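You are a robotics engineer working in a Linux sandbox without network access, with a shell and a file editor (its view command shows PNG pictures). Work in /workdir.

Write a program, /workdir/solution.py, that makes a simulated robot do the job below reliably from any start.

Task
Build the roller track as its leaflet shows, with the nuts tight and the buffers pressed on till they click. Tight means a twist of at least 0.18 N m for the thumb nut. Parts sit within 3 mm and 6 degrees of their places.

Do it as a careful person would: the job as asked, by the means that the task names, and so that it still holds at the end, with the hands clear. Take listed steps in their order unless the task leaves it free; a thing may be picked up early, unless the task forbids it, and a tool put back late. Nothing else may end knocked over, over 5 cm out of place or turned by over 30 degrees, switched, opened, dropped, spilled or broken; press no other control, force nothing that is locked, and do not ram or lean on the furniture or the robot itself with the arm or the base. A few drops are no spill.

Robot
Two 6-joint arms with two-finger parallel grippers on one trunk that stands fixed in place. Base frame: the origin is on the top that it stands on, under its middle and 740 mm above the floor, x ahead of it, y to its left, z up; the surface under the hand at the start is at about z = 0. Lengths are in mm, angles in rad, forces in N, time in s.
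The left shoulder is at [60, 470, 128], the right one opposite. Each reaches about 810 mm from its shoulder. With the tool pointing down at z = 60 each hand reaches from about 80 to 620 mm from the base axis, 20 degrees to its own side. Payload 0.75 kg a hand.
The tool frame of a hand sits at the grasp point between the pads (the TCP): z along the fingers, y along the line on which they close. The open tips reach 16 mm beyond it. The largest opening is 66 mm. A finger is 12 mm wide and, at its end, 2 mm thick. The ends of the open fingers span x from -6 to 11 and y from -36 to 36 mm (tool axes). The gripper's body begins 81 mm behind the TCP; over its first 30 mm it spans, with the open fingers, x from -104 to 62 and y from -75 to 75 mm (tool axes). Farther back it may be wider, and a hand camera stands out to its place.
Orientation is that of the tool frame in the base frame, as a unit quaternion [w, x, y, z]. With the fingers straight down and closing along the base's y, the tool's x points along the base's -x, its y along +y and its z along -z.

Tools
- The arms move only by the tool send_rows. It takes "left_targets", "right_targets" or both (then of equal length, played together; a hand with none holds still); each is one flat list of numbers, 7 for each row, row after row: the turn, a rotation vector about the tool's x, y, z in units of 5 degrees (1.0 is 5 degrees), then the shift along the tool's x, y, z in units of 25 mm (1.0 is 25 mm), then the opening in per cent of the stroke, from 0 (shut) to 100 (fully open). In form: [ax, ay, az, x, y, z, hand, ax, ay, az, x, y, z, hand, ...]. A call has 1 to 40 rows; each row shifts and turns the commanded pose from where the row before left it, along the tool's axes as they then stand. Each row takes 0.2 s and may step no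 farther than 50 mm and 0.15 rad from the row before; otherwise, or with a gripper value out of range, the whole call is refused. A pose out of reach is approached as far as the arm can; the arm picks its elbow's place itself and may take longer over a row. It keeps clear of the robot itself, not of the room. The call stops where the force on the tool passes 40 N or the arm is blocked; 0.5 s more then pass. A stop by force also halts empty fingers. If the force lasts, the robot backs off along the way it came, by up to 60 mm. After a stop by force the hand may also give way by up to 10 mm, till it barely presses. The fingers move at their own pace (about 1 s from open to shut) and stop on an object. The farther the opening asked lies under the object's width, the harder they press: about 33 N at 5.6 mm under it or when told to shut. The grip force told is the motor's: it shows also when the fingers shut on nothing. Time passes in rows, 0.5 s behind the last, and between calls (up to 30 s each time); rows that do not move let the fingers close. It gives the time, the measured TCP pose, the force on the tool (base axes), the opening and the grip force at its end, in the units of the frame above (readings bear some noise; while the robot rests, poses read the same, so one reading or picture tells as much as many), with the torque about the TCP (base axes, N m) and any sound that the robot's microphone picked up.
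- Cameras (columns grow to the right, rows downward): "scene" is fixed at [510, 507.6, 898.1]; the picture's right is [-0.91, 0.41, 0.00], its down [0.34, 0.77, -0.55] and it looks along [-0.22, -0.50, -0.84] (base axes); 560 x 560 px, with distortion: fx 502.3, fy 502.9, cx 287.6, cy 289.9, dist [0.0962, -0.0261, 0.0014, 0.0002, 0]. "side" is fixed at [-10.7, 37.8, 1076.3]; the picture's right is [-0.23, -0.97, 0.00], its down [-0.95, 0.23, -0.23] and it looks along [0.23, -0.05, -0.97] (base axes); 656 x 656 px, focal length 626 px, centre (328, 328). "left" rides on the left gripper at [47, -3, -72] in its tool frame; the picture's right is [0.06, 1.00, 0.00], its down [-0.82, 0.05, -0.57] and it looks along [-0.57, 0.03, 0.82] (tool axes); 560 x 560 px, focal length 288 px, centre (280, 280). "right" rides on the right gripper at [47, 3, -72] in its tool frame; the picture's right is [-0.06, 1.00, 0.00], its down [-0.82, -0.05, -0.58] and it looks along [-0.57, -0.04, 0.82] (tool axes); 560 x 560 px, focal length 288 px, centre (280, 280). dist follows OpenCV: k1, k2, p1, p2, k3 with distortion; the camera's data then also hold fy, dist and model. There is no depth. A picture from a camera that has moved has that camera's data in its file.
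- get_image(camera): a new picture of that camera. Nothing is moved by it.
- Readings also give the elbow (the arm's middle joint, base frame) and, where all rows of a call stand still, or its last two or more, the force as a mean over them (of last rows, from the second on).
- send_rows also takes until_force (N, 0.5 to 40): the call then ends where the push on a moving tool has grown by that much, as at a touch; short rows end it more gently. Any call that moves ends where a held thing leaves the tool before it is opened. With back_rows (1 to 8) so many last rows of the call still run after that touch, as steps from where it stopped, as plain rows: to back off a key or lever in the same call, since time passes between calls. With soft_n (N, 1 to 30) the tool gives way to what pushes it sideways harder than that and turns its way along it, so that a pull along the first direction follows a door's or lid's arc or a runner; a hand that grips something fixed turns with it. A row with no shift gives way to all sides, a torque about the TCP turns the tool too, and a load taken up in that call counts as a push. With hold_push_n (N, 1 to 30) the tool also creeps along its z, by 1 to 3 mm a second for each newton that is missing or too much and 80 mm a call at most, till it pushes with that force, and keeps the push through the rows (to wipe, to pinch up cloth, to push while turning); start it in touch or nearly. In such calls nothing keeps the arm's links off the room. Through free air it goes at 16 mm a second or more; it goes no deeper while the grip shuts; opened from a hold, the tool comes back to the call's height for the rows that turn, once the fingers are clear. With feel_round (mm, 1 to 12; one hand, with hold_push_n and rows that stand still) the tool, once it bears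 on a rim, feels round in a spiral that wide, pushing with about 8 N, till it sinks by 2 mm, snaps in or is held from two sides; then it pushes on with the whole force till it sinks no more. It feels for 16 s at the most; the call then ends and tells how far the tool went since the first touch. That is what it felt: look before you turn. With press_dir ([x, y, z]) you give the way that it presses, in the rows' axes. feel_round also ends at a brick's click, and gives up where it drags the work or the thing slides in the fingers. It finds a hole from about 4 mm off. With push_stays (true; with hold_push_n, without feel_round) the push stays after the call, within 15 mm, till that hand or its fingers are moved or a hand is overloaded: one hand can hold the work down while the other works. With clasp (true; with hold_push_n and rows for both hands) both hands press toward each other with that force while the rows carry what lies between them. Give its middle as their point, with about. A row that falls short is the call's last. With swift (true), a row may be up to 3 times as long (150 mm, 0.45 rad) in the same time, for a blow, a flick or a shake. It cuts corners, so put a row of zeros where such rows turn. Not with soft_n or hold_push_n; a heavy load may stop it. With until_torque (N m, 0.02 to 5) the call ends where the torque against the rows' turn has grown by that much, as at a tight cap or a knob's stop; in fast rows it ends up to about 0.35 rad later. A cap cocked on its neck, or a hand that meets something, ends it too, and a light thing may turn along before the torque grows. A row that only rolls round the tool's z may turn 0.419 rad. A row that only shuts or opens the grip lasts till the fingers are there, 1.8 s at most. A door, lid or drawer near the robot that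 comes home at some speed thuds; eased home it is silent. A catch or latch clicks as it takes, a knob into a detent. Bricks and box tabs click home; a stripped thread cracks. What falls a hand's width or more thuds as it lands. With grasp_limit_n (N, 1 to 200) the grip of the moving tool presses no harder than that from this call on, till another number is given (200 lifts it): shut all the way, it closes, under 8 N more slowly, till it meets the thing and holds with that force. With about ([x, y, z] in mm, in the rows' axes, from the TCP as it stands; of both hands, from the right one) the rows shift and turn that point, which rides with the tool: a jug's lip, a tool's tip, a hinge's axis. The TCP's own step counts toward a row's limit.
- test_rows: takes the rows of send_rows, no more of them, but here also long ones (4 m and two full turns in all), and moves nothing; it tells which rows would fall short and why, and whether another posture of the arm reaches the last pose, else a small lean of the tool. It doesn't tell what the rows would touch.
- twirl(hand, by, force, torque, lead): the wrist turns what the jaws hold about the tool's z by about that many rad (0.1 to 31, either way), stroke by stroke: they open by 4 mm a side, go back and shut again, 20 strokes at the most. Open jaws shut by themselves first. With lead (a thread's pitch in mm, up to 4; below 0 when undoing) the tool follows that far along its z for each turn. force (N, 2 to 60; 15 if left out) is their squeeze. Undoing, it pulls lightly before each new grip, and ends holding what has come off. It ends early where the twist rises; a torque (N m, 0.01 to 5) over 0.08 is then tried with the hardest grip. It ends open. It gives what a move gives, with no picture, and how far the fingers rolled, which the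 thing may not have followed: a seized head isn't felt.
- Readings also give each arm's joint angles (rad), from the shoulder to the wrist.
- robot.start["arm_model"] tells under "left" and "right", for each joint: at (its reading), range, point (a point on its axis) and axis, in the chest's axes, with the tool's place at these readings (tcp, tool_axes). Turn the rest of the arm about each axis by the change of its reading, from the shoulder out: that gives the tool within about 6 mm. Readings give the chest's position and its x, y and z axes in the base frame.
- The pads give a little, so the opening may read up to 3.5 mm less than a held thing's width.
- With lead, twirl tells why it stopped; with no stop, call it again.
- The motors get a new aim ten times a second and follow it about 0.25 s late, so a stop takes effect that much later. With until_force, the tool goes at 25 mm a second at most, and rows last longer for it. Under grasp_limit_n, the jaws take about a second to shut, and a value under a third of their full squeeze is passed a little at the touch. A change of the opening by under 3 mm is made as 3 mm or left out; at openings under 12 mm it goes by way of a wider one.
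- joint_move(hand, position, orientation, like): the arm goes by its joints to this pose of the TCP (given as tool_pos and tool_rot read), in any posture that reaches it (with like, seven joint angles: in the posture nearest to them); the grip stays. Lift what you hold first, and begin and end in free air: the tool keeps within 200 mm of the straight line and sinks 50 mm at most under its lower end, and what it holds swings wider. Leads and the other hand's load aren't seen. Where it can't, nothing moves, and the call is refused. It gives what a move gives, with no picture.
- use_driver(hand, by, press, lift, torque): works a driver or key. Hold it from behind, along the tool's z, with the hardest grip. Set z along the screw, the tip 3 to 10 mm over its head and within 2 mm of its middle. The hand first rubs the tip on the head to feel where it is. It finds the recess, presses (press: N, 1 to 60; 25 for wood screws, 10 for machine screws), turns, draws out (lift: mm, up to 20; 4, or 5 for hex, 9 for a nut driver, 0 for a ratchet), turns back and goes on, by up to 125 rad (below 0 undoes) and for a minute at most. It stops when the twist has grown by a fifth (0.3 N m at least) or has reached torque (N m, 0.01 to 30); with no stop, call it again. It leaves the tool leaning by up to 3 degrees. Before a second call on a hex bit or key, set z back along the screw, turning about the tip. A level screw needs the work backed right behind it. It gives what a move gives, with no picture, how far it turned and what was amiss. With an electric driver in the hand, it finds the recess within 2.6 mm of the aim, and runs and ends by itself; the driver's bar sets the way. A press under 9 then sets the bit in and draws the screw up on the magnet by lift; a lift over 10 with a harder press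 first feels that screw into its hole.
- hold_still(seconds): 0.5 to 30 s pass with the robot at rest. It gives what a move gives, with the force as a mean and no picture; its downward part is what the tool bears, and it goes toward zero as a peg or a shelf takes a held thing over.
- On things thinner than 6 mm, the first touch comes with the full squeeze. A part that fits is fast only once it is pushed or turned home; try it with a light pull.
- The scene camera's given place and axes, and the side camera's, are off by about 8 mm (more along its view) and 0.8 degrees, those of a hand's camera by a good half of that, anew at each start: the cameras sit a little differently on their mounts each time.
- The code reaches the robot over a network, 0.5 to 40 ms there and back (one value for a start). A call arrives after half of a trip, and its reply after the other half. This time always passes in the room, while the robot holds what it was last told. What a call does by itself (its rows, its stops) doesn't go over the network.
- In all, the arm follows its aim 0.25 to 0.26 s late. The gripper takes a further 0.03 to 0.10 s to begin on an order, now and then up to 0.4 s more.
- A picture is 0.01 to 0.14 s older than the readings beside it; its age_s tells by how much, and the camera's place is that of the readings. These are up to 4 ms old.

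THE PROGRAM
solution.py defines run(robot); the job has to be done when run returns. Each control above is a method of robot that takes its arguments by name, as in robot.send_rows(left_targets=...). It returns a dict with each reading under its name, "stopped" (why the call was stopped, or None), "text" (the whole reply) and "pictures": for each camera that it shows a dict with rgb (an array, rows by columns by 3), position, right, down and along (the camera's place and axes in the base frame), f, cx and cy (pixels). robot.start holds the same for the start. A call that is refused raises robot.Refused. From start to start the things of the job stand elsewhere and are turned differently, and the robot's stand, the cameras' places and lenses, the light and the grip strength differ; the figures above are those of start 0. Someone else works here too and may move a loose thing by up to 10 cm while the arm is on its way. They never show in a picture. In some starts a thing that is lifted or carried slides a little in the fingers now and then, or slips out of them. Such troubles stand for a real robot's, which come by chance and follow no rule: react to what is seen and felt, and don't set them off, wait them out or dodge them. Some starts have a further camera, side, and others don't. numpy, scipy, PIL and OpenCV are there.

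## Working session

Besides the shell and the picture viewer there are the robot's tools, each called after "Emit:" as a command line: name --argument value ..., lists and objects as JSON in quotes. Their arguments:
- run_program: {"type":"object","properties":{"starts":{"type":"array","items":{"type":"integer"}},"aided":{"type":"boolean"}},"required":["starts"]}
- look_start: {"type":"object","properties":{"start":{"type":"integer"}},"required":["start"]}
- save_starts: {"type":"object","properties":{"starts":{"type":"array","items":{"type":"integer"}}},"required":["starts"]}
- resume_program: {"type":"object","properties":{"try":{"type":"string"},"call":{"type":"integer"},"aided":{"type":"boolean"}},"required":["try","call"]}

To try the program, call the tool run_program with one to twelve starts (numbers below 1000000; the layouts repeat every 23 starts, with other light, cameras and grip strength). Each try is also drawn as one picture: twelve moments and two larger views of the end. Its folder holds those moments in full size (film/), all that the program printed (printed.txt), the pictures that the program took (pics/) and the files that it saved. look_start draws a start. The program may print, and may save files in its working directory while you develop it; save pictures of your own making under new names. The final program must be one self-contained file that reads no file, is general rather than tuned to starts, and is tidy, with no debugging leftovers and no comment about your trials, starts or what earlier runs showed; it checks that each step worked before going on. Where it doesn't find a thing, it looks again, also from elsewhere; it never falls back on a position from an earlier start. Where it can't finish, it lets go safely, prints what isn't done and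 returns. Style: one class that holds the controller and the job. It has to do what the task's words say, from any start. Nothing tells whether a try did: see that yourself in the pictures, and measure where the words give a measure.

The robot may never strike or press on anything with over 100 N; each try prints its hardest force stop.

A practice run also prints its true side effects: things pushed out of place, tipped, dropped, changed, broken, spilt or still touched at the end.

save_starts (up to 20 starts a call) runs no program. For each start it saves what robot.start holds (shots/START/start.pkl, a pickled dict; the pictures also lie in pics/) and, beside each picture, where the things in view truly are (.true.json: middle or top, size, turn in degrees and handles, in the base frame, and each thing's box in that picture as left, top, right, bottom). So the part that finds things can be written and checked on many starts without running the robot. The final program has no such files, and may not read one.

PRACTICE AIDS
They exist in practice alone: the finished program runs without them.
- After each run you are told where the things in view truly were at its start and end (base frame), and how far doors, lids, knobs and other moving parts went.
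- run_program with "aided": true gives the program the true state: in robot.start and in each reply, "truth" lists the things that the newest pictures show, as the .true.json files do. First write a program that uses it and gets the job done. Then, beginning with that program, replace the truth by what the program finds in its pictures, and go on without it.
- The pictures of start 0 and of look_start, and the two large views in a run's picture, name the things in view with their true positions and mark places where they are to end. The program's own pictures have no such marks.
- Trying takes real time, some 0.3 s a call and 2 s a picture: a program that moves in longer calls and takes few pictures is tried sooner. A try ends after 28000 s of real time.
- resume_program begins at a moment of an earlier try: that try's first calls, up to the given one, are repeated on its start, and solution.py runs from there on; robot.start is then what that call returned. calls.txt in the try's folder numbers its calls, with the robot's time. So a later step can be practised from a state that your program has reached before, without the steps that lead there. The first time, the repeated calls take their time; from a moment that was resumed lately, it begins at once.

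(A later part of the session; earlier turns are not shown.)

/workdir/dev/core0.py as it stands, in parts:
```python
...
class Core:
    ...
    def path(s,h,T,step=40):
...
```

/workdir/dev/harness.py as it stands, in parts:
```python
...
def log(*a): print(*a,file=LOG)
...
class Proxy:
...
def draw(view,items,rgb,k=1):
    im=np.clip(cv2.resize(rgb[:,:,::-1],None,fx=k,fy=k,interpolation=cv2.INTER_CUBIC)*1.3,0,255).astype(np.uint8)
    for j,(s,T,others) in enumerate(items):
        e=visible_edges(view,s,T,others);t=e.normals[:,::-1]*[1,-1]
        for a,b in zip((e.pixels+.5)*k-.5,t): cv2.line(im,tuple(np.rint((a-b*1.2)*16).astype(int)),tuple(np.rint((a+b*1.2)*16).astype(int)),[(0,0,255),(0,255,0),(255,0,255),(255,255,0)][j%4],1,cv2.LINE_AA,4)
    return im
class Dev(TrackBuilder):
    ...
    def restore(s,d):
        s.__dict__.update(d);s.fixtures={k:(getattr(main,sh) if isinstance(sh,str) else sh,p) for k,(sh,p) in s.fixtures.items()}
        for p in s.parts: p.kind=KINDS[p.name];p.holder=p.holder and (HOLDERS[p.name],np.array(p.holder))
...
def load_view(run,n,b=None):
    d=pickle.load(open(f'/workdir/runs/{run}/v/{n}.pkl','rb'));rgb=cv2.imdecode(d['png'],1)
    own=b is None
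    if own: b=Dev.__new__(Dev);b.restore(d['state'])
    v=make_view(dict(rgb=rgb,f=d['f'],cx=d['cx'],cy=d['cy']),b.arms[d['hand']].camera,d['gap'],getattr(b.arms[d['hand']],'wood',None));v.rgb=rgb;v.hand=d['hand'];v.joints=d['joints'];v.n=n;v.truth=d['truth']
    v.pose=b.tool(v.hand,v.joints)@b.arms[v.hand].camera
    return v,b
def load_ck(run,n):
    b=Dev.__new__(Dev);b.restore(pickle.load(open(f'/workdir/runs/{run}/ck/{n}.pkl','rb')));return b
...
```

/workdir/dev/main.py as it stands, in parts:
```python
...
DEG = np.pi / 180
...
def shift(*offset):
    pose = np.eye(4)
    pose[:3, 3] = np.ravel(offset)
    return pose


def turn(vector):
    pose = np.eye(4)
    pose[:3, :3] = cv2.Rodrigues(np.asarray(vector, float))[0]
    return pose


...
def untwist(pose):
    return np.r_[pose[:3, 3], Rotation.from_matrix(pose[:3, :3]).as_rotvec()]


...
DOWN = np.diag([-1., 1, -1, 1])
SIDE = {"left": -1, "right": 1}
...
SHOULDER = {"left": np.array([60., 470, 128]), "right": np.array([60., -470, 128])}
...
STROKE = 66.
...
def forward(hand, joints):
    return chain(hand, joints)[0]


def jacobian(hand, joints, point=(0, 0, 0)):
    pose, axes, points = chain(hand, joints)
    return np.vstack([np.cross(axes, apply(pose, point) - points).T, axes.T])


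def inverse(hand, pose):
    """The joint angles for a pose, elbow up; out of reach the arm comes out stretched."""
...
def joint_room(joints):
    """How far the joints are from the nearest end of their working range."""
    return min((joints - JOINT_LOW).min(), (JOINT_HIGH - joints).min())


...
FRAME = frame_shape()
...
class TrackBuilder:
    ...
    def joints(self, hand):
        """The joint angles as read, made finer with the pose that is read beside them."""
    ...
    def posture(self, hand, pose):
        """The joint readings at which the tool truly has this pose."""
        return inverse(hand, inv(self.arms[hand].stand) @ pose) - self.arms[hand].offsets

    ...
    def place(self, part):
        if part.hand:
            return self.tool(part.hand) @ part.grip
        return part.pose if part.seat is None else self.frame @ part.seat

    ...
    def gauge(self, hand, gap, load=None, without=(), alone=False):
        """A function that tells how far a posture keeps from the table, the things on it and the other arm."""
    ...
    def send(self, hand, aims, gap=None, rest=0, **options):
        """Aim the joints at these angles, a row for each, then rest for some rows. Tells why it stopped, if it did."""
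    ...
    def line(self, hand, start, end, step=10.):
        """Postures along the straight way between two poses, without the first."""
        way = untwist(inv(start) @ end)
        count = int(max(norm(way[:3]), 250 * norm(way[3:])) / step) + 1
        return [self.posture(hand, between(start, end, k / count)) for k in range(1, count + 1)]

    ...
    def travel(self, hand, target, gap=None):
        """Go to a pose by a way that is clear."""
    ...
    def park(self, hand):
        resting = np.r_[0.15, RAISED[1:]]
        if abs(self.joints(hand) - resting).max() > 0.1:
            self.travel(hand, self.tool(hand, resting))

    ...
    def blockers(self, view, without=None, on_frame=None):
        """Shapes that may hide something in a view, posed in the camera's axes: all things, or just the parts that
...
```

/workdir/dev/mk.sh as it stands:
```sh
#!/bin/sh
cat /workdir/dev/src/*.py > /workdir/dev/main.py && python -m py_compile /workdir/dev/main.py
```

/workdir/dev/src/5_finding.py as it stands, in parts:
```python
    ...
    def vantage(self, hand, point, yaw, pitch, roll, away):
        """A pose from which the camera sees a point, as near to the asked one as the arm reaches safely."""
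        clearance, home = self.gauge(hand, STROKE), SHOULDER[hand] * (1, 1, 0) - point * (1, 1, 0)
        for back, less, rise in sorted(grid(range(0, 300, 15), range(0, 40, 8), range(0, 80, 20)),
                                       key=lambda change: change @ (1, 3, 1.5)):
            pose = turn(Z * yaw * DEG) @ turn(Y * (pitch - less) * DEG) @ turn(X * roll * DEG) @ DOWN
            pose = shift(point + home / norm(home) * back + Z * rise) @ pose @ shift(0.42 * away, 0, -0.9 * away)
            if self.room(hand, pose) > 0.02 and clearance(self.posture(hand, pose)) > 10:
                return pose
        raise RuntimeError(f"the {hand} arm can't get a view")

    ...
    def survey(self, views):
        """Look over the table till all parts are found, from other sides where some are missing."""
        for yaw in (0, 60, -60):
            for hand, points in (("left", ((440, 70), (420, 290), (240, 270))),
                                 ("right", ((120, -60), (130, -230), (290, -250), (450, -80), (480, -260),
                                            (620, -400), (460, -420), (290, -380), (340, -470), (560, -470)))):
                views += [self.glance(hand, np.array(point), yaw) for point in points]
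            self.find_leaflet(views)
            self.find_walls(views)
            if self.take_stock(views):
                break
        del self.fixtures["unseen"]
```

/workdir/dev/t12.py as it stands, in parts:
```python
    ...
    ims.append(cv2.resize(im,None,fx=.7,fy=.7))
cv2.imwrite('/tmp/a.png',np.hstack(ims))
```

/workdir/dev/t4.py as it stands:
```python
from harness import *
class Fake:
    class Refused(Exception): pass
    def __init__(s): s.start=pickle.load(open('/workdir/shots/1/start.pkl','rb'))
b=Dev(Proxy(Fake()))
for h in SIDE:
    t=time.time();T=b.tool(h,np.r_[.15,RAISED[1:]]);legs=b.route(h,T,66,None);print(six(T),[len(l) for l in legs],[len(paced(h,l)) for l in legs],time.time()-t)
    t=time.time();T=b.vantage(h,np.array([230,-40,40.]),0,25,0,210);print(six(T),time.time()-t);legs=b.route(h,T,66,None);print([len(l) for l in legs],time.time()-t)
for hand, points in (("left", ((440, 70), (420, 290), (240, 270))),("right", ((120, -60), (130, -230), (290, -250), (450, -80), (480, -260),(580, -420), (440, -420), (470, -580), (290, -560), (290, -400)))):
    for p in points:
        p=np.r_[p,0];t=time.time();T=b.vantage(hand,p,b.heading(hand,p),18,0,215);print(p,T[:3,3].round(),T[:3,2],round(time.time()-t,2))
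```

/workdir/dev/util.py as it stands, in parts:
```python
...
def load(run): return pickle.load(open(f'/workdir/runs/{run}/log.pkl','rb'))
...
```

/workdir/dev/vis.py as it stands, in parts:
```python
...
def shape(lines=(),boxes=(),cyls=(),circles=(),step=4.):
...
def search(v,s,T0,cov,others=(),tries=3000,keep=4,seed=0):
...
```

```bash
cd /workdir/runs; for s in 7 15; do echo "--- $s"; tail -n 12 009_start$s/log.txt | cut -c1-200; done
```

```text
--- 7
    ~~~~~~~~~~~^^^^^^^
  File "/workdir/dev/main.py", line 1074, in survey
    views += [self.glance(hand, np.array(point), yaw) for point in points]
              ~~~~~~~~~~~^^^^^^^^^^^^^^^^^^^^^^^^^^^^
  File "/workdir/dev/main.py", line 1043, in glance
    self.travel(hand, self.vantage(hand, point, self.heading(hand, point) + yaw, 18, 0, 215), STROKE)
                      ~~~~~~~~~~~~^^^^^^^^^^^^^^^^^^^^^^^^^^^^^^^^^^^^^^^^^^^^^^^^^^^^^^^^^^
  File "/workdir/dev/main.py", line 913, in vantage
    raise RuntimeError(f"the {hand} arm can't get a view")
RuntimeError: the right arm can't get a view

== checkpoint 86 t=126.0 real=83 cpu=18 failed
--- 15
    ~~~~~~~~~~~^^^^^^^
  File "/workdir/dev/main.py", line 1074, in survey
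    views += [self.glance(hand, np.array(point), yaw) for point in points]
              ~~~~~~~~~~~^^^^^^^^^^^^^^^^^^^^^^^^^^^^
  File "/workdir/dev/main.py", line 1043, in glance
    self.travel(hand, self.vantage(hand, point, self.heading(hand, point) + yaw, 18, 0, 215), STROKE)
                      ~~~~~~~~~~~~^^^^^^^^^^^^^^^^^^^^^^^^^^^^^^^^^^^^^^^^^^^^^^^^^^^^^^^^^^
  File "/workdir/dev/main.py", line 913, in vantage
    raise RuntimeError(f"the {hand} arm can't get a view")
RuntimeError: the right arm can't get a view

== checkpoint 86 t=132.8 real=90 cpu=23 failed
```

```bash
cd /workdir/dev; python - <<'E'
def sub(f,a,b,n=1):
    s=open(f).read();assert a in s,(f,a);open(f,'w').write(s.replace(a,b) if n==0 else s.replace(a,b,n))
f='src/5_finding.py'
sub(f,'(620, -400), (460, -420), (290, -380), (340, -470), (560, -470)','(620, -400), (460, -430), (290, -430)')
sub(f,'''        clearance, home = self.gauge(hand, STROKE), SHOULDER[hand] * (1, 1, 0) - point * (1, 1, 0)
''','''        clearance, home = self.gauge(hand, STROKE), (np.array([250, -300 * SIDE[hand], 0]) - point) * (1, 1, 0)
''')
E
sh mk.sh; python t4.py | tail -13
```

```text
[440  70   0] [392. 122. 206.] [-0.12  0.13 -0.98] 0.0
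[420 290   0] [397. 302. 212.] [-0.28  0.14 -0.95] 0.0
[240 270   0] [223. 289. 212.] [-0.21  0.23 -0.95] 0.0
[120 -60   0] [116. -86. 212.] [-0.04 -0.31 -0.95] 0.0
[ 130 -230    0] [ 123. -255.  212.] [-0.09 -0.3  -0.95] 0.0
[ 290 -250    0] [ 271. -268.  212.] [-0.22 -0.21 -0.95] 0.0
[450 -80   0] [ 401. -130.  206.] [-0.12 -0.12 -0.98] 0.0
[ 480 -260    0] [ 457. -272.  212.] [-0.28 -0.14 -0.95] 0.0
[ 580 -420    0] [ 511. -420.  206.] [-0.17 -0.02 -0.98] 0.0
[ 440 -420    0] [ 414. -423.  212.] [-0.31 -0.04 -0.95] 0.0
[ 470 -580    0] [ 343. -443.  212.] [-0.3   0.08 -0.95] 0.11
[ 290 -560    0] [ 250. -447.  212.] [-0.29  0.11 -0.95] 0.05
[ 290 -400    0] [ 265. -408.  212.] [-0.3  -0.09 -0.95] 0.0
```

Emit:
run_program --starts '[7,15]' --aided true

```text
start 7: the program ran to its end; ended at 445 s after 333 calls; force stops 0; side effects: none; picture: runs/010_start7/film.png
truly, at the start (base frame, mm): track frame middle [293.0, -76.0, 38.0], turned -88.0 degrees; steel roller middle [176.0, 272.0, 22.0], turned -8.0 degrees; steel roller middle [263.0, 260.0, 22.0], turned -8.0 degrees; brake roller middle [133.0, 278.0, 22.0], turned -8.0 degrees; steel roller middle [351.0, 247.0, 22.0], turned -8.0 degrees; steel roller middle [220.0, 266.0, 22.0], turned -8.0 degrees; brake roller middle [307.0, 253.0, 22.0], turned -8.0 degrees; guide rail middle [428.0, -42.0, 9.0], turned -92.0 degrees; guide rail middle [476.0, -38.0, 9.0], turned 91.0 degrees; stop plate middle [438.0, -334.0, 45.0], turned -94.0 degrees; route flag middle [430.0, -441.0, 66.0], turned -94.0 degrees; rubber buffer middle [100.0, -220.0, 11.0], turned -119.0 degrees; thumb nut middle [145.0, -73.0, 9.0], turned -151.0 degrees; thumb nut middle [300.0, -493.0,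 9.0], turned 54.0 degrees; rubber buffer middle [242.0, -328.0, 11.0], turned 152.0 degrees; thumb nut middle [340.0, -343.0, 9.0], turned 0.0 degrees
truly, at the end (base frame, mm): track frame middle [293.0, -76.0, 38.0], turned -88.0 degrees; steel roller middle [288.0, 67.0, 43.0], turned 92.0 degrees; steel roller middle [292.0, -71.0, 43.0], turned -88.0 degrees; brake roller middle [291.0, -25.0, 43.0], turned -88.0 degrees; steel roller middle [294.0, -116.0, 44.0], turned -88.0 degrees; steel roller middle [288.0, 21.0, 43.0], turned -88.0 degrees; brake roller middle [296.0, -163.0, 43.0], turned 92.0 degrees; guide rail middle [428.0, -42.0, 9.0], turned -92.0 degrees; guide rail middle [476.0, -38.0, 9.0], turned 91.0 degrees; stop plate middle [438.0, -334.0, 45.0], turned -94.0 degrees; route flag middle [430.0, -441.0, 66.0], turned -94.0 degrees; rubber buffer middle [100.0, -220.0, 11.0], turned -119.0 degrees; thumb nut middle [145.0, -73.0, 9.0], turned -151.0 degrees; thumb nut middle [300.0, -493.0, 9.0], turned 54.0 degrees; rubber buffer middle [266.0, -209.0, 52.0], turned -60.0 degrees; thumb nut middle [340.0, -343.0, 9.0], turned 0.0 degrees
failed

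start 15: the program ran to its end; ended at 459 s after 327 calls; force stops 0; side effects: none; picture: runs/010_start15/film.png
truly, at the start (base frame, mm): track frame middle [187.0, -130.0, 38.0], turned -81.0 degrees; steel roller middle [186.0, 196.0, 22.0], turned -9.0 degrees; steel roller middle [273.0, 182.0, 22.0], turned -9.0 degrees; brake roller middle [142.0, 203.0, 22.0], turned -9.0 degrees; steel roller middle [359.0, 168.0, 22.0], turned -9.0 degrees; steel roller middle [229.0, 189.0, 22.0], turned -9.0 degrees; brake roller middle [316.0, 175.0, 22.0], turned -9.0 degrees; guide rail middle [408.0, -123.0, 9.0], turned 80.0 degrees; guide rail middle [475.0, -171.0, 9.0], turned -90.0 degrees; stop plate middle [364.0, -468.0, 45.0], turned -89.0 degrees; route flag middle [365.0, -575.0, 66.0], turned -89.0 degrees; rubber buffer middle [182.0, -569.0, 11.0], turned -93.0 degrees; thumb nut middle [206.0, -400.0, 9.0], turned -144.0 degrees; thumb nut middle [547.0, -399.0, 9.0], turned -158.0 degrees; rubber buffer middle [448.0, -490.0, 11.0], turned -99.0 degrees; thumb nut middle [433.0, -386.0, 9.0], turned -138.0 degrees
truly, at the end (base frame, mm): track frame middle [187.0, -130.0, 38.0], turned -81.0 degrees; steel roller middle [173.0, -34.0, 43.0], turned -81.0 degrees; steel roller middle [193.0, -170.0, 44.0], turned -81.0 degrees; brake roller middle [178.0, -79.0, 43.0], turned -81.0 degrees; steel roller middle [165.0, 12.0, 43.0], turned -81.0 degrees; steel roller middle [185.0, -125.0, 43.0], turned -81.0 degrees; brake roller middle [201.0, -215.0, 43.0], turned -81.0 degrees; guide rail middle [408.0, -123.0, 9.0], turned 80.0 degrees; guide rail middle [475.0, -171.0, 9.0], turned -90.0 degrees; stop plate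 middle [364.0, -468.0, 45.0], turned -89.0 degrees; route flag middle [365.0, -575.0, 66.0], turned -89.0 degrees; rubber buffer middle [182.0, -569.0, 11.0], turned -93.0 degrees; thumb nut middle [206.0, -400.0, 9.0], turned -144.0 degrees; thumb nut middle [547.0, -399.0, 9.0], turned -158.0 degrees; rubber buffer middle [448.0, -490.0, 11.0], turned -99.0 degrees; thumb nut middle [433.0, -386.0, 9.0], turned -138.0 degrees
failed
```

```bash
cd /workdir/runs; sed -E 's/ +/ /g' 010_start7/log.txt | cut -c1-170 | awk 'NR<=36 || NR>128'; echo; grep -v '^   ' 010_start15/log.txt | tail -8| cut -c1-170
```

```text
== checkpoint 86 t=125.7 real=99 cpu=29 steel roller
 plan steel roller at [351. 247. 22.] left cost 1.5 tilt 0 direct
 [89] part 0.87/75 True d [ 0.6 0.3 -0.4 0.1 -0. 0.1]
 [94] settle 5x miss [0.4 0.5 1.8] rot [-0.4 0.5 -0.4] F [-0.3, -0.1, 1.8]
 [95] part 0.87/68 True d [-0.1 -0.4 0.2 -0. 0. 0.2]
 [100] settle 5x miss [-0.4 1.1 -0.1] rot [ 0. 0.1 -0.1] F [-3.0, 1.8, 0.9]
 [104] grip 0.77/48 d [ 0.2 -0. 0.1 -0. -0.4 -0. ] w 27.0 in frame [36.7 1.2 73.1]
 [104] frame 0.84/184 d [ 0. 0.1 0.3 0.1 -0. -0. ]
 [109] settle 5x miss [ 0.9 -1.2 6.1] rot [-0.7 0.1 0. ] F [0.0, 0.5, -3.3]
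 [110] grip 0.81/48 d [ 0.4 -0.1 -0.3 -0. -0.1 -0.1] w 27.0 in frame [39.3 -0.4 54.3]
 [110] frame 0.86/143 d [ 0.1 0. 0. -0.1 0. -0.1]
 [115] settle 5x miss [-1.2 0.5 -0.6] rot [0.1 0.2 0.1] F [2.8, -6.2, -0.4]
 [116] settle 1x miss [-0.3 0.4 -3. ] rot [ 0.1 -0.1 0. ] F [2.2, -5.9, -1.3]
 [117] grip 0.80/48 d [0. 0. 0. 0. 0.1 0. ] w 27.0 in frame [41. 0.3 51.2]
 [117] frame 0.86/144 d [-0.2 0.1 -0.3 -0. -0. 0. ]
 [119] settle 2x miss [-0.3 0.3 -3.5] rot [ 0.5 -0.3 -0.4] F [0.6, -0.5, 0.1]
 [122] frame 0.84/226 d [ 0.1 -0.2 0.1 0.1 -0. 0. ]
 [122] part 0.78/70 True d [ 0.2 0.4 0.4 -0. 0.1 0. ]
== checkpoint 122 t=174.2 real=130 cpu=32 steel roller
 plan steel roller at [265. 261. 22.] left cost 1.5 tilt 0 direct
 [124] part 0.85/68 True d [-0.5 0. -0.2 -0. 0. 0. ]
 [126] settle 2x miss [0.6 0.1 0.5] rot [-0.2 -0.2 -0. ] F [-2.7, 2.6, 0.1]
 [127] part 0.87/66 True d [ 0.1 -0.1 0.1 -0. 0. -0. ]
 [129] settle 2x miss [-0.1 -0.4 0.7] rot [ 0.2 -0.3 0.1] F [0.3, 0.6, 2.1]
 [133] grip 0.89/48 d [ 0. 0. -0.5 0. 0. -0. ] w 27.0 in frame [-6.8 0.5 75.2]
 [133] frame 0.88/135 d [ 0.3 -0. 0. -0.1 -0. 0. ]
 [138] settle 5x miss [-0.7 1.1 -3.3] rot [ 0.1 -0.3 -0.2] F [-1.1, 6.0, -2.1]
 [139] grip 0.90/48 d [ 0.2 0. -0.1 0. -0. -0. ] w 27.0 in frame [-4.4 0.8 63.6]
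 [139] frame 0.90/114 d [-0.3 0.1 -0. -0.1 0. 0. ]
 [144] settle 5x miss [0.1 0.8 2. ] rot [ 0.1 -0.2 -0. ] F [0.4, 0.2, 0.1]
 [145] settle 1x miss [-0.1 1.5 -3.1] rot [ 0.5 -0.3 -0.1] F [0.1, -1.6, -0.2]
 [146] grip 0.87/48 d [ 0.2 -0. -0.1 -0. -0.1 0. ] w 27.0 in frame [-4.1 0.2 51.4]
 [146] frame 0.91/88 d [ 0.1 0. -0.2 -0. -0.1 0. ]
 [147] settle 1x miss [-0.8 -0. -1.9] rot [ 0.1 -0.3 -0.1] F [1.0, -0.5, 3.9]
 [150] frame 0.87/208 d [ 0.1 -0.4 0.3 0. 0. -0.1]
 [150] part 0.85/76 True d [ 0.3 0.3 0.7 0. -0. 0. ]
 [289] frame 0.84/32 d [-0. 0. 0. 0. 0. -0.]
 [289] frame 0.84/32 d [-0. 0. 0. 0. 0. -0.]
 [290] settle 1x miss [-0.2 0.8 0.3] rot [0. 0.1 0.1] F [-1.5, 1.1, -0.2]
 [291] grip 0.92/48 d [-0. 0. -0. 0. 0. -0.] w 27.0 in frame [-50.7 0.2 59.9]
 [291] frame 0.92/28 d [-0. 0. 0. 0. 0. -0.]
 [291] frame 0.92/28 d [-0. 0. 0. 0. 0. -0.]
 [296] settle 5x miss [-0.3 0.6 -0.5] rot [-0. 0.2 -0.1] F [0.2, -1.8, 0.2]
 [297] settle 1x miss [ 0.7 -0.6 0.5] rot [0. 0.3 0. ] F [0.7, -2.1, 0.5]
 [298] grip 0.90/48 d [ 0.2 -0. -0.1 -0. 0. -0. ] w 27.0 in frame [-52.1 -0.5 47.8]
 [298] frame 0.93/33 d [-0. 0. 0. 0. 0. -0.]
 [298] frame 0.93/33 d [-0. 0. 0. 0. 0. -0.]
 [299] settle 1x miss [-0.5 -0. -1.7] rot [0.1 0.1 0. ] F [0.8, -0.8, 0.2]
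 [302] frame 0.91/77 d [-0.1 0. -0.4 -0.1 0. -0.1]
 [302] part 0.89/74 True d [ 0. -0.4 0. 0. -0.1 0. ]
== checkpoint 302 t=380.1 real=298 cpu=55 buffer
 plan buffer at [ 241. -328. 11.] right cost 4.6 tilt 45 direct
 [305] part 0.79/68 True d [-0.4 -0.1 -0.4 -0. -0.1 0.1]
 [308] settle 3x miss [ 0.3 -0.2 0.1] rot [-0.1 0.1 -0. ] F [0.0, -4.1, 0.7]
 [309] part 0.78/68 True d [-0.4 0.2 0.1 -0. -0. -0.1]
 [311] settle 2x miss [-0.1 -0.2 -1. ] rot [-0. -0.2 -0.4] F [0.2, 0.7, 1.5]
 [315] grip 0.71/32 d [-0.5 0. -0.3 -0. 0.2 -0. ] w 19.0 in frame [130.4 -27.9 87.5]
 [315] frame 0.89/123 d [ 0.1 0.1 0.1 0. -0. 0. ]
 [318] settle 3x miss [0.2 0.5 0.4] rot [-0.2 -0.1 -0.3] F [-3.0, -1.0, 0.0]
 [319] grip 0.75/33 d [ 0.2 0.1 0. -0.1 -0.6 -0.1] w 19.0 in frame [132. -32. 72.5]
 [319] frame 0.88/93 d [ 0.1 -0.1 0.2 -0. -0. 0. ]
 [324] settle 5x miss [0.8 0.2 2.3] rot [-0.2 0. -0.4] F [-2.6, -2.3, -1.1]
 [325] settle 1x miss [-0.5 -0.6 -1.8] rot [-0.2 0.1 0.5] F [-1.1, -0.4, 3.7]
 [326] grip 0.80/36 d [ 0.4 -0. -0.5 0. -0.7 0. ] w 20.5 in frame [131.2 -31.5 63.2]
 [326] frame 0.89/91 d [ 0. 0.4 0. 0.1 0. -0. ]
 [327] settle 1x miss [-0.2 -0.5 -3.4] rot [ 0.1 0.2 -0.1] F [-4.3, -5.9, 13.3]
 [328] send_rows {} ['heard: snap']
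 [331] frame 0.91/161 d [-0.2 -0.6 -0.2 -0.2 -0. 0.1]
 [331] part 0.70/52 True d [-0.4 0.6 0.5 -0. 0.1 0. ]
== checkpoint 331 t=426.4 real=343 cpu=67 buffer
 plan buffer at [ 99. -219. 11.] right cost 4.7 tilt 45 direct
 [333] part 0.77/69 False d [ 0.6 -0.1 -0.4 0.1 0.1 -0.9]
Traceback (most recent call last):
 File "solution.py", line 10, in run
 b.build();b.checkpoint('end')
 ~~~~~~~^^
 File "/workdir/dev/main.py", line 1345, in build
 self.mount(name, seat)
 ~~~~~~~~~~^^^^^^^^^^^^
 File "/workdir/dev/main.py", line 1322, in mount
 self.pick(part, plan.stance)
 ~~~~~~~~~^^^^^^^^^^^^^^^^^^^
 File "/workdir/dev/main.py", line 1238, in pick
 self.grasp(part, stance)
 ~~~~~~~~~~^^^^^^^^^^^^^^
 File "/workdir/dev/main.py", line 1219, in grasp
 self.sense_part(self.look(hand), part)
 ~~~~~~~~~~~~~~~^^^^^^^^^^^^^^^^^^^^^^^
 File "/workdir/dev/main.py", line 1188, in sense_part
 raise RuntimeError(f"the {part.name} isn't where it was")
RuntimeError: the buffer isn't where it was

== checkpoint 333 t=444.6 real=363 cpu=78 failed

  File "/workdir/dev/main.py", line 1238, in pick
  File "/workdir/dev/main.py", line 1222, in grasp
  File "/workdir/dev/harness.py", line 57, in settle
  File "/workdir/dev/main.py", line 1205, in settle
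  File "/workdir/dev/main.py", line 798, in move
RuntimeError: the right arm was stopped: out of reach

== checkpoint 327 t=458.9 real=374 cpu=81 failed
```

```bash
cd /workdir/runs; grep -A8 'plan buffer' 010_start15/log.txt | cut -c1-420; cd ../dev; cat > show.py <<'E'
"""show.py run n n ... : overlays of frame and parts on saved views"""
from harness import *
run=sys.argv[1];ims=[];k=float(os.environ.get('K',.9));crop=os.environ.get('C')
for n in map(int,sys.argv[2:]):
    v,b=load_view(run,n);back=inv(v.pose);items=[(FRAME,back@b.frame,b.blockers(v,on_frame=b.frame))] if b.frame is not None else []
    items+=[(p.kind.shape,back@b.place(p),b.blockers(v,p)) for p in b.parts]
    im=draw(v,items if not os.environ.get('RAW') else [],v.rgb,k)
    if crop: x0,y0,x1,y1=(int(float(c)*k) for c in crop.split(','));im=im[y0:y1,x0:x1].copy()
    cv2.putText(im,str(n),(4,16),0,.5,(255,255,0),1);ims.append(im)
w=max(1,1600//ims[0].shape[1]);ims+=[ims[0]*0]*(-len(ims)%w if len(ims)>w else 0)
cv2.imwrite('/tmp/a.png',np.vstack([np.hstack(ims[i:i+w]) for i in range(0,len(ims),w)]))
E
K=.9 python show.py 010_start7 305 315 319 326 331 333
```

```text
  plan buffer at [ 186. -570.   11.] right cost 9.7 tilt 90 via [375. -30.  11.]
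    [326] part 0.88/65 True d [ 0.1 -0.  -0.2 -0.   0.1  0. ]
  [327] send_rows {}   ["right hand out of reach, approached as far as the arm can: row 3 (row 3: the arm would meet the robot's body; short by 7.0 mm and 0.0 rad)"]
Traceback (most recent call last):
  File "solution.py", line 10, in run
    b.build();b.checkpoint('end')
    ~~~~~~~^^
  File "/workdir/dev/main.py", line 1345, in build
    self.mount(name, seat)
```

View /tmp/a.png

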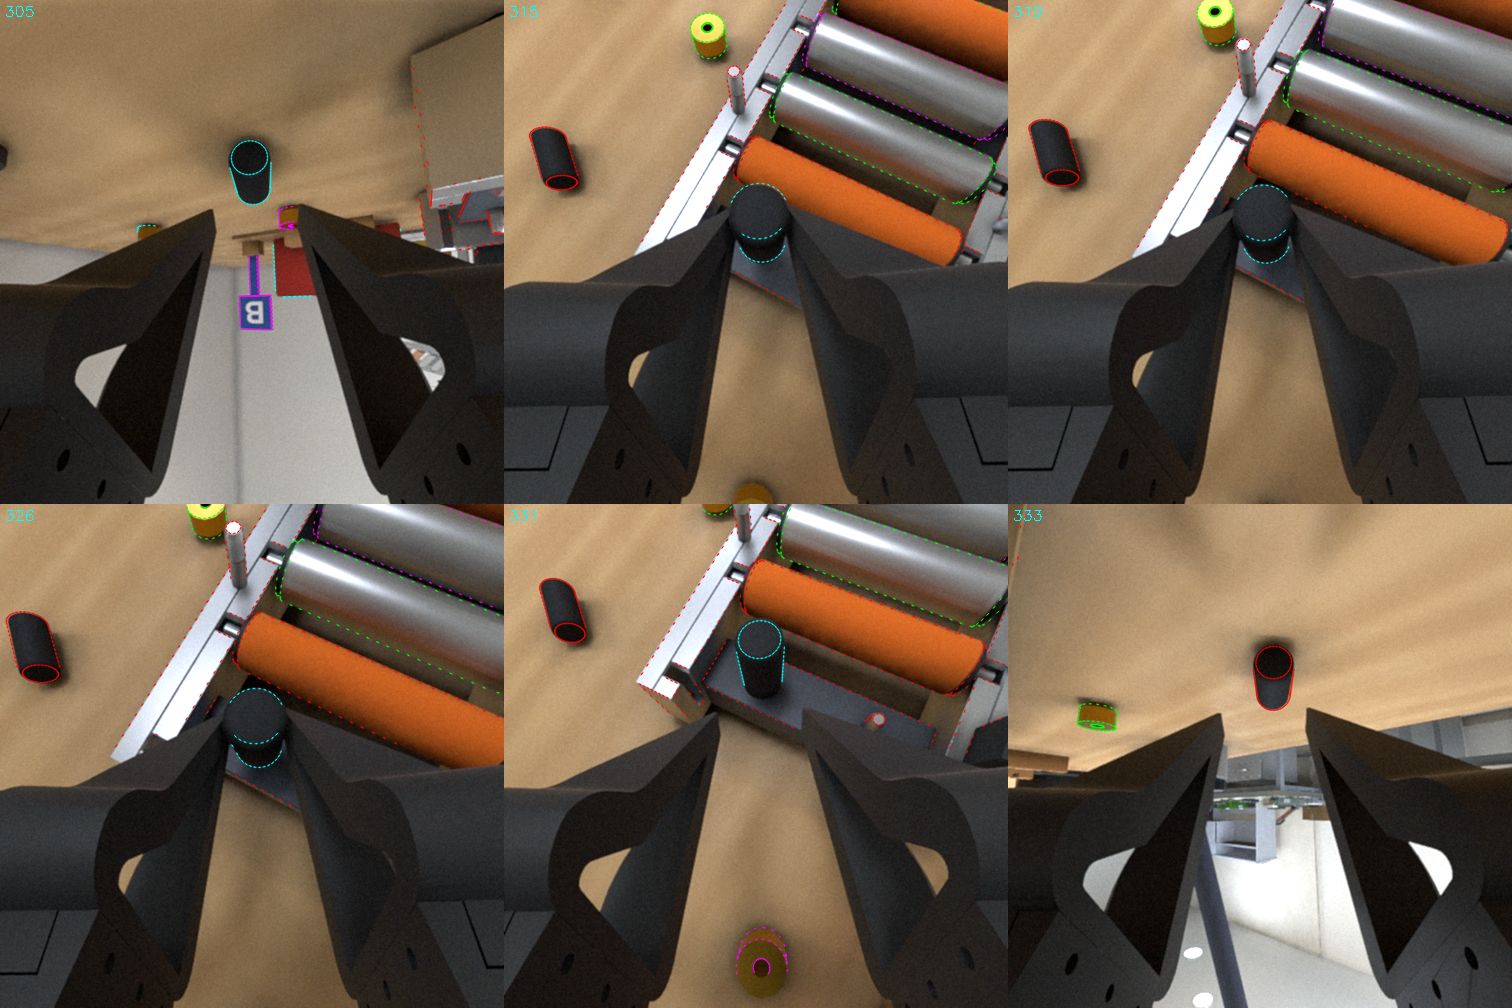

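```bash
cd /workdir/dev; cp ../solution.py wrapper.py; cat > ../solution.py <<'E'
import sys; sys.path.insert(0,'/workdir/dev')
from harness import *
def run(robot):
    b=Dev(Proxy(robot));b.restore(pickle.load(open('/workdir/runs/010_start7/ck/86.pkl','rb')))
    def rows(poses):
        return np.array([[*s[3:]/(5*DEG),*s[:3]/25,100] for s in (untwist(inv(a)@c) for a,c in zip(poses,poses[1:]))]).ravel().tolist()
    h='right';out=[]
    for name,c,head in(('base',SHOULDER[h]*(1,1,0),20),('base',SHOULDER[h]*(1,1,0),80),('trunk',np.zeros(3),0),('trunk',np.zeros(3),-60)):
      for z in(12,80):
        for yaw in range(-135,181,45):
            d=turn(Z*head*DEG)[:3,0];P=[shift(c+d*r+Z*z)@turn(Z*(head+yaw)*DEG)@DOWN for r in range(260,50,-6)]
            t=robot.test_rows(right_targets=rows([forward(h,b.arms[h].aim),*P]))['text'];out.append((name,head,z,yaw,P,t))
    pickle.dump(out,open('probe.pkl','wb'));log(out[0][-1]);log(out[20][-1])
    D=[];rng=np.random.default_rng(0)
    b.park('right');h='left'
    for c in((300,-60,130),(280,200,130),(200,60,140),(420,100,130)):
        T=shift(c)@turn(Y*0.05)@DOWN;b.travel(h,T)
        for k in range(45):
            q=b.arms[h].aim;goal=b.posture(h,T)+rng.normal(size=6)*.012 if k%3==0 else q+rng.normal(size=6)*[.004,.012,.008,.004,.004,.004]
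            b.send(h,[goal]);r=b.reading;D.append((goal,b.joints(h),r[h+'_contact_force'],r[h+'_wrist_torque']))
            if k%9==4: b.send(h,[],rest=2);r=b.reading;D.append((goal,b.joints(h),r[h+'_contact_force'],r[h+'_wrist_torque']))
    pickle.dump(D,open('lag.pkl','wb'))
E
echo
```

```text
(no output)
```

Emit:
resume_program --try "010_start7" --call 86

```text
start 7: the program ran to its end; ended at 293 s after 269 calls; force stops 0; side effects: none; picture: runs/011_start7/film.png
truly, at the start (base frame, mm): track frame middle [293.0, -76.0, 38.0], turned -88.0 degrees; steel roller middle [176.0, 272.0, 22.0], turned -8.0 degrees; steel roller middle [263.0, 260.0, 22.0], turned -8.0 degrees; brake roller middle [133.0, 278.0, 22.0], turned -8.0 degrees; steel roller middle [351.0, 247.0, 22.0], turned -8.0 degrees; steel roller middle [220.0, 266.0, 22.0], turned -8.0 degrees; brake roller middle [307.0, 253.0, 22.0], turned -8.0 degrees; guide rail middle [428.0, -42.0, 9.0], turned -92.0 degrees; guide rail middle [476.0, -38.0, 9.0], turned 91.0 degrees; stop plate middle [438.0, -334.0, 45.0], turned -94.0 degrees; route flag middle [430.0, -441.0, 66.0], turned -94.0 degrees; rubber buffer middle [100.0, -220.0, 11.0], turned -119.0 degrees; thumb nut middle [145.0, -73.0, 9.0], turned -151.0 degrees; thumb nut middle [300.0, -493.0, 9.0], turned 54.0 degrees; rubber buffer middle [242.0, -328.0, 11.0], turned 152.0 degrees; thumb nut middle [340.0, -343.0, 9.0], turned 0.0 degrees
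truly, at the end (base frame, mm): track frame middle [293.0, -76.0, 38.0], turned -88.0 degrees; steel roller middle [176.0, 272.0, 22.0], turned -8.0 degrees; steel roller middle [263.0, 260.0, 22.0], turned -8.0 degrees; brake roller middle [133.0, 278.0, 22.0], turned -8.0 degrees; steel roller middle [351.0, 247.0, 22.0], turned -8.0 degrees; steel roller middle [220.0, 266.0, 22.0], turned -8.0 degrees; brake roller middle [307.0, 253.0, 22.0], turned -8.0 degrees; guide rail middle [428.0, -42.0, 9.0], turned -92.0 degrees; guide rail middle [476.0, -38.0, 9.0], turned 91.0 degrees; stop plate middle [438.0, -334.0, 45.0], turned -94.0 degrees; route flag middle [430.0, -441.0, 66.0], turned -94.0 degrees; rubber buffer middle [100.0, -220.0, 11.0], turned -119.0 degrees; thumb nut middle [145.0, -73.0, 9.0], turned -151.0 degrees; thumb nut middle [300.0, -493.0, 9.0], turned 54.0 degrees; rubber buffer middle [242.0, -328.0, 11.0], turned 152.0 degrees; thumb nut middle [340.0, -343.0, 9.0], turned 0.0 degrees
```

```bash
cd /workdir/runs/011_start7; ls; cut -c1-900 log.txt | head; cd /workdir/dev; cat > t13.py <<'E'
from harness import *
D=pickle.load(open('/workdir/runs/011_start7/lag.pkl','rb'))
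A=np.array([d[0] for d in D]);Q=np.array([d[1] for d in D]);L=(A-Q)*1e3;dQ=np.diff(Q,axis=0,prepend=Q[:1])*1e3;dA=np.diff(A,axis=0,prepend=A[:1])*1e3
im=np.full((4*230,6*260,3),255,np.uint8)
for g in range(4):
  for j in range(6):
    o=np.array([j*260+130,g*230+115]);cv2.line(im,tuple(o-[125,0]),tuple(o+[125,0]),(200,)*3);cv2.line(im,tuple(o-[0,110]),tuple(o+[0,110]),(200,)*3)
    for t in(-20,-10,10,20): cv2.line(im,tuple(o+[-125,t*4]),tuple(o+[125,t*4]),(235,)*3)
    for k in range(g*50+1,g*50+50): cv2.circle(im,(int(o[0]+np.clip(dQ[k,j],-30,30)*4),int(o[1]-L[k,j]*4)),2,(0,0,255) if abs(dA[k]).max()<1e-6 else (255,0,0),-1)
cv2.imwrite('/tmp/a.png',im)
tau=np.array([jacobian('left',q).T@np.r_[np.array(d[2])/1e3,d[3]] for q,d in zip(Q,D)])
for g in range(4):
    s=slice(g*50+1,g*50+50);print(Q[s].mean(0),[np.polyfit(L[s,j]/1e3,tau[s,j],1).round(2) for j in range(6)])
E
python t13.py
```

```text
calls.txt
film
film.png
lag.pkl
log.txt
pics
printed.txt
probe.pkl
solution.py
right hand would fall short: row 16, 17, 18, 19, 20, 21, 22, 23, 24, 25, 26, 27, 28, 29, 30, 31, 32, 33, 34, 35 (row 16: the arm would meet the robot's body; short by 3.0 mm and 0.0 rad; no clear posture reaches the last pose from here)
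right hand would fall short: row 17, 18, 19, 20, 21, 22, 23, 24, 25, 26, 27, 28, 29, 30, 31, 32, 33, 34, 35 (row 17: the arm would meet the robot's body; short by 4.0 mm and 0.0 rad; no clear posture reaches the last pose from here)
  [45] send_rows {}   ['left hand out of reach, approached as far as the arm can: row 1 (row 1: the arm is stretched; short by 10.0 mm and 0.017 rad)']
[1.11 1.03 0.25 0.08 1.89 1.12] [array([1.96, 0.  ]), array([-14.26,   0.46]), array([3.19, 0.2 ]), array([-2.66,  0.01]), array([-15.95,   0.34]), array([-0.26, -0.  ])]
[0.85 0.   1.87 0.09 1.28 0.81] [array([-14.4 ,   0.06]), array([-7.45,  0.41]), array([-134.22,   -1.52]), array([-6.06, -0.14]), array([-43.51,   0.22]), array([-1.5 ,  0.02])]
[1.21 0.25 1.5  0.07 1.39 1.19] [array([-23.27,  -0.15]), array([-29.81,   1.29]), array([-65.99,  -0.77]), array([ 5.38, -0.04]), array([-11.08,   0.09]), array([-0.87,  0.  ])]
[0.76 0.59 1.   0.09 1.58 0.75] [array([-7.66,  0.06]), array([-14.38,   0.61]), array([-60.06,  -0.91]), array([8.74, 0.2 ]), array([14.75, -0.19]), array([-0.1,  0. ])]
```

View /tmp/a.png

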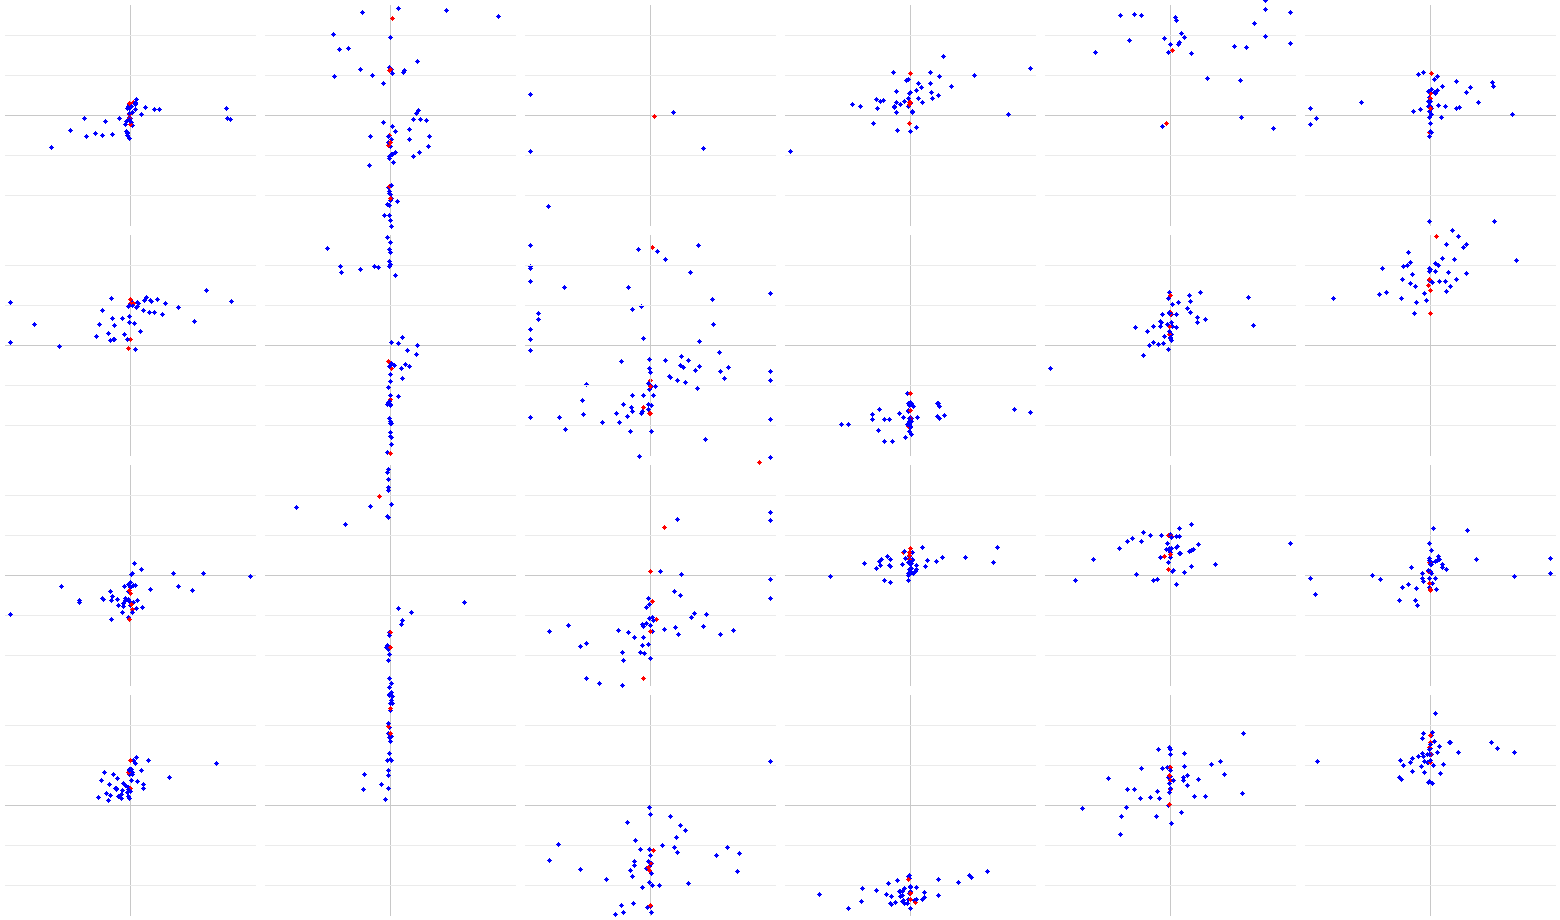

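```bash
cd /workdir/dev; cat > t14.py <<'E'
from harness import *
import re
b=load_ck('010_start7',86);b.parts=[];b.frame=None;b.fixtures={'robot':b.fixtures['robot']};b.arms['left'].offsets*=0;b.arms['right'].offsets=np.zeros(6);b.arms['right'].stand=np.eye(4)
g=b.gauge('right',66,alone=True);line=''
for name,head,z,yaw,P,t in pickle.load(open('/workdir/runs/011_start7/probe.pkl','rb')):
    m=re.search(r'\(row (\d+): ([^;]*);',t)
    if yaw==-135: print(line);line=f'{name} {head} z{z}: '
    if m:
        k=int(m[1])-1;q=inverse('right',P[k]);line+=f" {yaw}:r{260-6*k}/{'B' if 'body' in m[2] else m[2][:14]}/{g(q):.0f}/{joint_room(q):.1f}"
    else: line+=f' {yaw}:ok'
print(line)
E
python t14.py
```

```text
base 20 z12:  -135:r170/B/-4/0.2 -90:r170/B/-4/0.2 -45:r158/B/-4/0.2 0:r140/B/-4/0.2 45:r170/B/-4/0.2 90:r170/B/-4/0.2 135:r158/B/-4/0.2 180:r260/joint 6 at its/-4/-0.2
base 20 z80:  -135:r140/B/10/0.3 -90:r152/B/18/0.3 -45:r134/B/7/0.3 0:r116/B/5/0.3 45:r146/B/17/0.3 90:r152/B/18/0.3 135:r134/B/5/0.3 180:r260/joint 6 at its/64/-0.2
base 80 z12:  -135:r164/B/-4/0.2 -90:r176/B/-4/0.3 -45:r158/B/-4/0.2 0:r152/B/-4/0.2 45:r164/B/-4/0.2 90:r176/B/-4/0.3 135:r260/joint 6 at its/-4/0.5 180:r260/joint 6 at its/-4/-0.2
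base 80 z80:  -135:r140/B/10/0.3 -90:r146/B/13/0.3 -45:r134/B/7/0.3 0:r116/B/5/0.3 45:r140/B/12/0.3 90:r146/B/13/0.3 135:r260/joint 6 at its/64/0.6 180:r260/joint 6 at its/64/-0.2
trunk 0 z12:  -135:r260/joint 6 at its/-4/0.2 -90:r98/B/-11/-0.1 -45:r92/B/-5/0.6 0:r86/B/-9/0.6 45:r92/B/-5/0.6 90:r98/B/-11/0.6 135:r92/B/-7/0.6 180:r116/B/-28/0.6
trunk 0 z80:  -135:r260/joint 6 at its/64/0.2 -90:r86/joint 6 at its/-15/-0.1 -45:r56/B/-20/0.6 0:r56/B/-39/0.7 45:r56/B/-20/0.7 90:r74/B/-26/0.7 135:r56/B/-24/0.7 180:r98/B/-38/0.7
trunk -60 z12:  -135:r92/B/-7/0.7 -90:r260/joint 6 at its/-4/0.5 -45:r260/joint 6 at its/-4/-0.2 0:r86/B/-12/0.3 45:r92/B/-5/0.7 90:r104/B/-5/0.7 135:r92/B/-7/0.7 180:r122/B/-29/0.6
trunk -60 z80:  -135:r68/B/-18/0.9 -90:r260/joint 6 at its/64/0.6 -45:r260/joint 6 at its/64/-0.2 0:r56/B/-39/0.3 45:r56/B/-19/0.9 90:r80/B/-27/0.9 135:r62/B/-27/0.9 180:r104/B/-44/0.9
```

```bash
cd /workdir/dev
cat > ../solution.py <<'E'
import sys; sys.path.insert(0,'/workdir/dev')
from harness import *
def run(robot):
    b=Dev(Proxy(robot));b.restore(pickle.load(open('/workdir/runs/010_start7/ck/86.pkl','rb')))
    def rows(poses,g):
        return np.array([[*s[3:]/(5*DEG),*s[:3]/25,g] for s in (untwist(inv(a)@c) for a,c in zip(poses,poses[1:]))]).ravel().tolist()
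    h='right';out=[]
    for now in(66,32):
      b.send(h,[],now,rest=1)
      for head,yaw,lean,z in itertools.product((-45,-5,20,45,75),(0,90),(0,30),(13,30)):
        if now==66 and (head!=20): continue
        for g in ((100,48,0) if head==20 else (48,)):
            d=turn(Z*head*DEG)[:3,0];P=[shift(SHOULDER[h]*(1,1,0)+d*r+Z*z)@turn(Z*head*DEG)@turn(Y*lean*DEG)@turn(Z*yaw*DEG)@DOWN for r in range(200,100,-3)]
            t=robot.test_rows(right_targets=rows([forward(h,b.arms[h].aim),*P],g))['text'];out.append((now,g,head,yaw,lean,z,t))
    pickle.dump(out,open('probe.pkl','wb'))
    D=[];rng=np.random.default_rng(0)
    b.park('right');h='left'
    for c in((280,20,130),(280,250,130),(200,100,140),(420,150,130)):
        T=shift(c)@DOWN;b.travel(h,T);q0=b.posture(h,T)
        for k in range(50):
            q=b.arms[h].aim;goal=q+np.array([.003,.009,.005,.002,.003,.003])*(1+.3*rng.normal(size=6))*np.sign(np.sin((k+.5)*2*np.pi/np.array([12,24,16,12,16,12])+np.pi/2))
            if k%10==9: goal=q
            b.send(h,[goal]);r=b.reading;D.append((goal,b.joints(h),r[h+'_contact_force'],r[h+'_wrist_torque']))
    pickle.dump(D,open('lag.pkl','wb'))
E
cat > t13.py <<'E'
from harness import *
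import re
R='/workdir/runs/012_start7/'
D=pickle.load(open(R+'lag.pkl','rb'))
A=np.array([d[0] for d in D]);Q=np.array([d[1] for d in D]);L=(A-Q)*1e3
im=np.full((4*230,6*260,3),255,np.uint8)
for g in range(4):
  s=slice(g*50,g*50+50)
  for j in range(6):
    o=np.array([j*260+130,g*230+115]);cv2.line(im,tuple(o-[125,0]),tuple(o+[125,0]),(150,)*3);k=3 if j in(1,2) else 10
    for t in(-30,-20,-10,10,20,30): 
        if abs(t*k)<115: cv2.line(im,tuple(o+[-125,t*k]),tuple(o+[125,t*k]),(225,)*3)
    x=(Q[s,j]-Q[s,j].mean())*1e3;P=(o+np.c_[x*min(k,110/abs(x).max()),-L[s,j]*k]).astype(np.int32);cv2.polylines(im,[P],False,(200,150,100))
    for i,p in enumerate(P): cv2.circle(im,tuple(p),2,(0,0,255) if i%10==9 else (255,0,0),-1)
cv2.imwrite('/tmp/a.png',im)
tau=np.array([jacobian('left',q).T@np.r_[np.array(d[2])/1e3,d[3]] for q,d in zip(Q,D)])
for g in range(4):
    s=slice(g*50+1,g*50+50);print(Q[s].mean(0),[np.polyfit(L[s,j]/1e3,tau[s,j],1).round(1).tolist() for j in range(6)])
T={}
for now,g,head,yaw,lean,z,t in pickle.load(open(R+'probe.pkl','rb')):
    m=re.search(r'\(row (\d+): ([^;]*); short by ([\d.]+)',t);T.setdefault((now,g,head),[]).append(f"y{yaw}l{lean}z{z}:{200-3*(int(m[1])-1)}{'' if 'body' in m[2] else m[2][:8]}" if m else 'ok')
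for k,v in T.items(): print(k,*v)
E
```

```text
(no output)
```

Emit:
resume_program --try "010_start7" --call 86

```text
start 7: the program ran to its end; ended at 287 s after 287 calls; force stops 0; side effects: none; picture: runs/012_start7/film.png
truly, at the start (base frame, mm): track frame middle [293.0, -76.0, 38.0], turned -88.0 degrees; steel roller middle [176.0, 272.0, 22.0], turned -8.0 degrees; steel roller middle [263.0, 260.0, 22.0], turned -8.0 degrees; brake roller middle [133.0, 278.0, 22.0], turned -8.0 degrees; steel roller middle [351.0, 247.0, 22.0], turned -8.0 degrees; steel roller middle [220.0, 266.0, 22.0], turned -8.0 degrees; brake roller middle [307.0, 253.0, 22.0], turned -8.0 degrees; guide rail middle [428.0, -42.0, 9.0], turned -92.0 degrees; guide rail middle [476.0, -38.0, 9.0], turned 91.0 degrees; stop plate middle [438.0, -334.0, 45.0], turned -94.0 degrees; route flag middle [430.0, -441.0, 66.0], turned -94.0 degrees; rubber buffer middle [100.0, -220.0, 11.0], turned -119.0 degrees; thumb nut middle [145.0, -73.0, 9.0], turned -151.0 degrees; thumb nut middle [300.0, -493.0, 9.0], turned 54.0 degrees; rubber buffer middle [242.0, -328.0, 11.0], turned 152.0 degrees; thumb nut middle [340.0, -343.0, 9.0], turned 0.0 degrees
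truly, at the end (base frame, mm): track frame middle [293.0, -76.0, 38.0], turned -88.0 degrees; steel roller middle [176.0, 272.0, 22.0], turned -8.0 degrees; steel roller middle [263.0, 260.0, 22.0], turned -8.0 degrees; brake roller middle [133.0, 278.0, 22.0], turned -8.0 degrees; steel roller middle [351.0, 247.0, 22.0], turned -8.0 degrees; steel roller middle [220.0, 266.0, 22.0], turned -8.0 degrees; brake roller middle [307.0, 253.0, 22.0], turned -8.0 degrees; guide rail middle [428.0, -42.0, 9.0], turned -92.0 degrees; guide rail middle [476.0, -38.0, 9.0], turned 91.0 degrees; stop plate middle [438.0, -334.0, 45.0], turned -94.0 degrees; route flag middle [430.0, -441.0, 66.0], turned -94.0 degrees; rubber buffer middle [100.0, -220.0, 11.0], turned -119.0 degrees; thumb nut middle [145.0, -73.0, 9.0], turned -151.0 degrees; thumb nut middle [300.0, -493.0, 9.0], turned 54.0 degrees; rubber buffer middle [242.0, -328.0, 11.0], turned 152.0 degrees; thumb nut middle [340.0, -343.0, 9.0], turned 0.0 degrees
```

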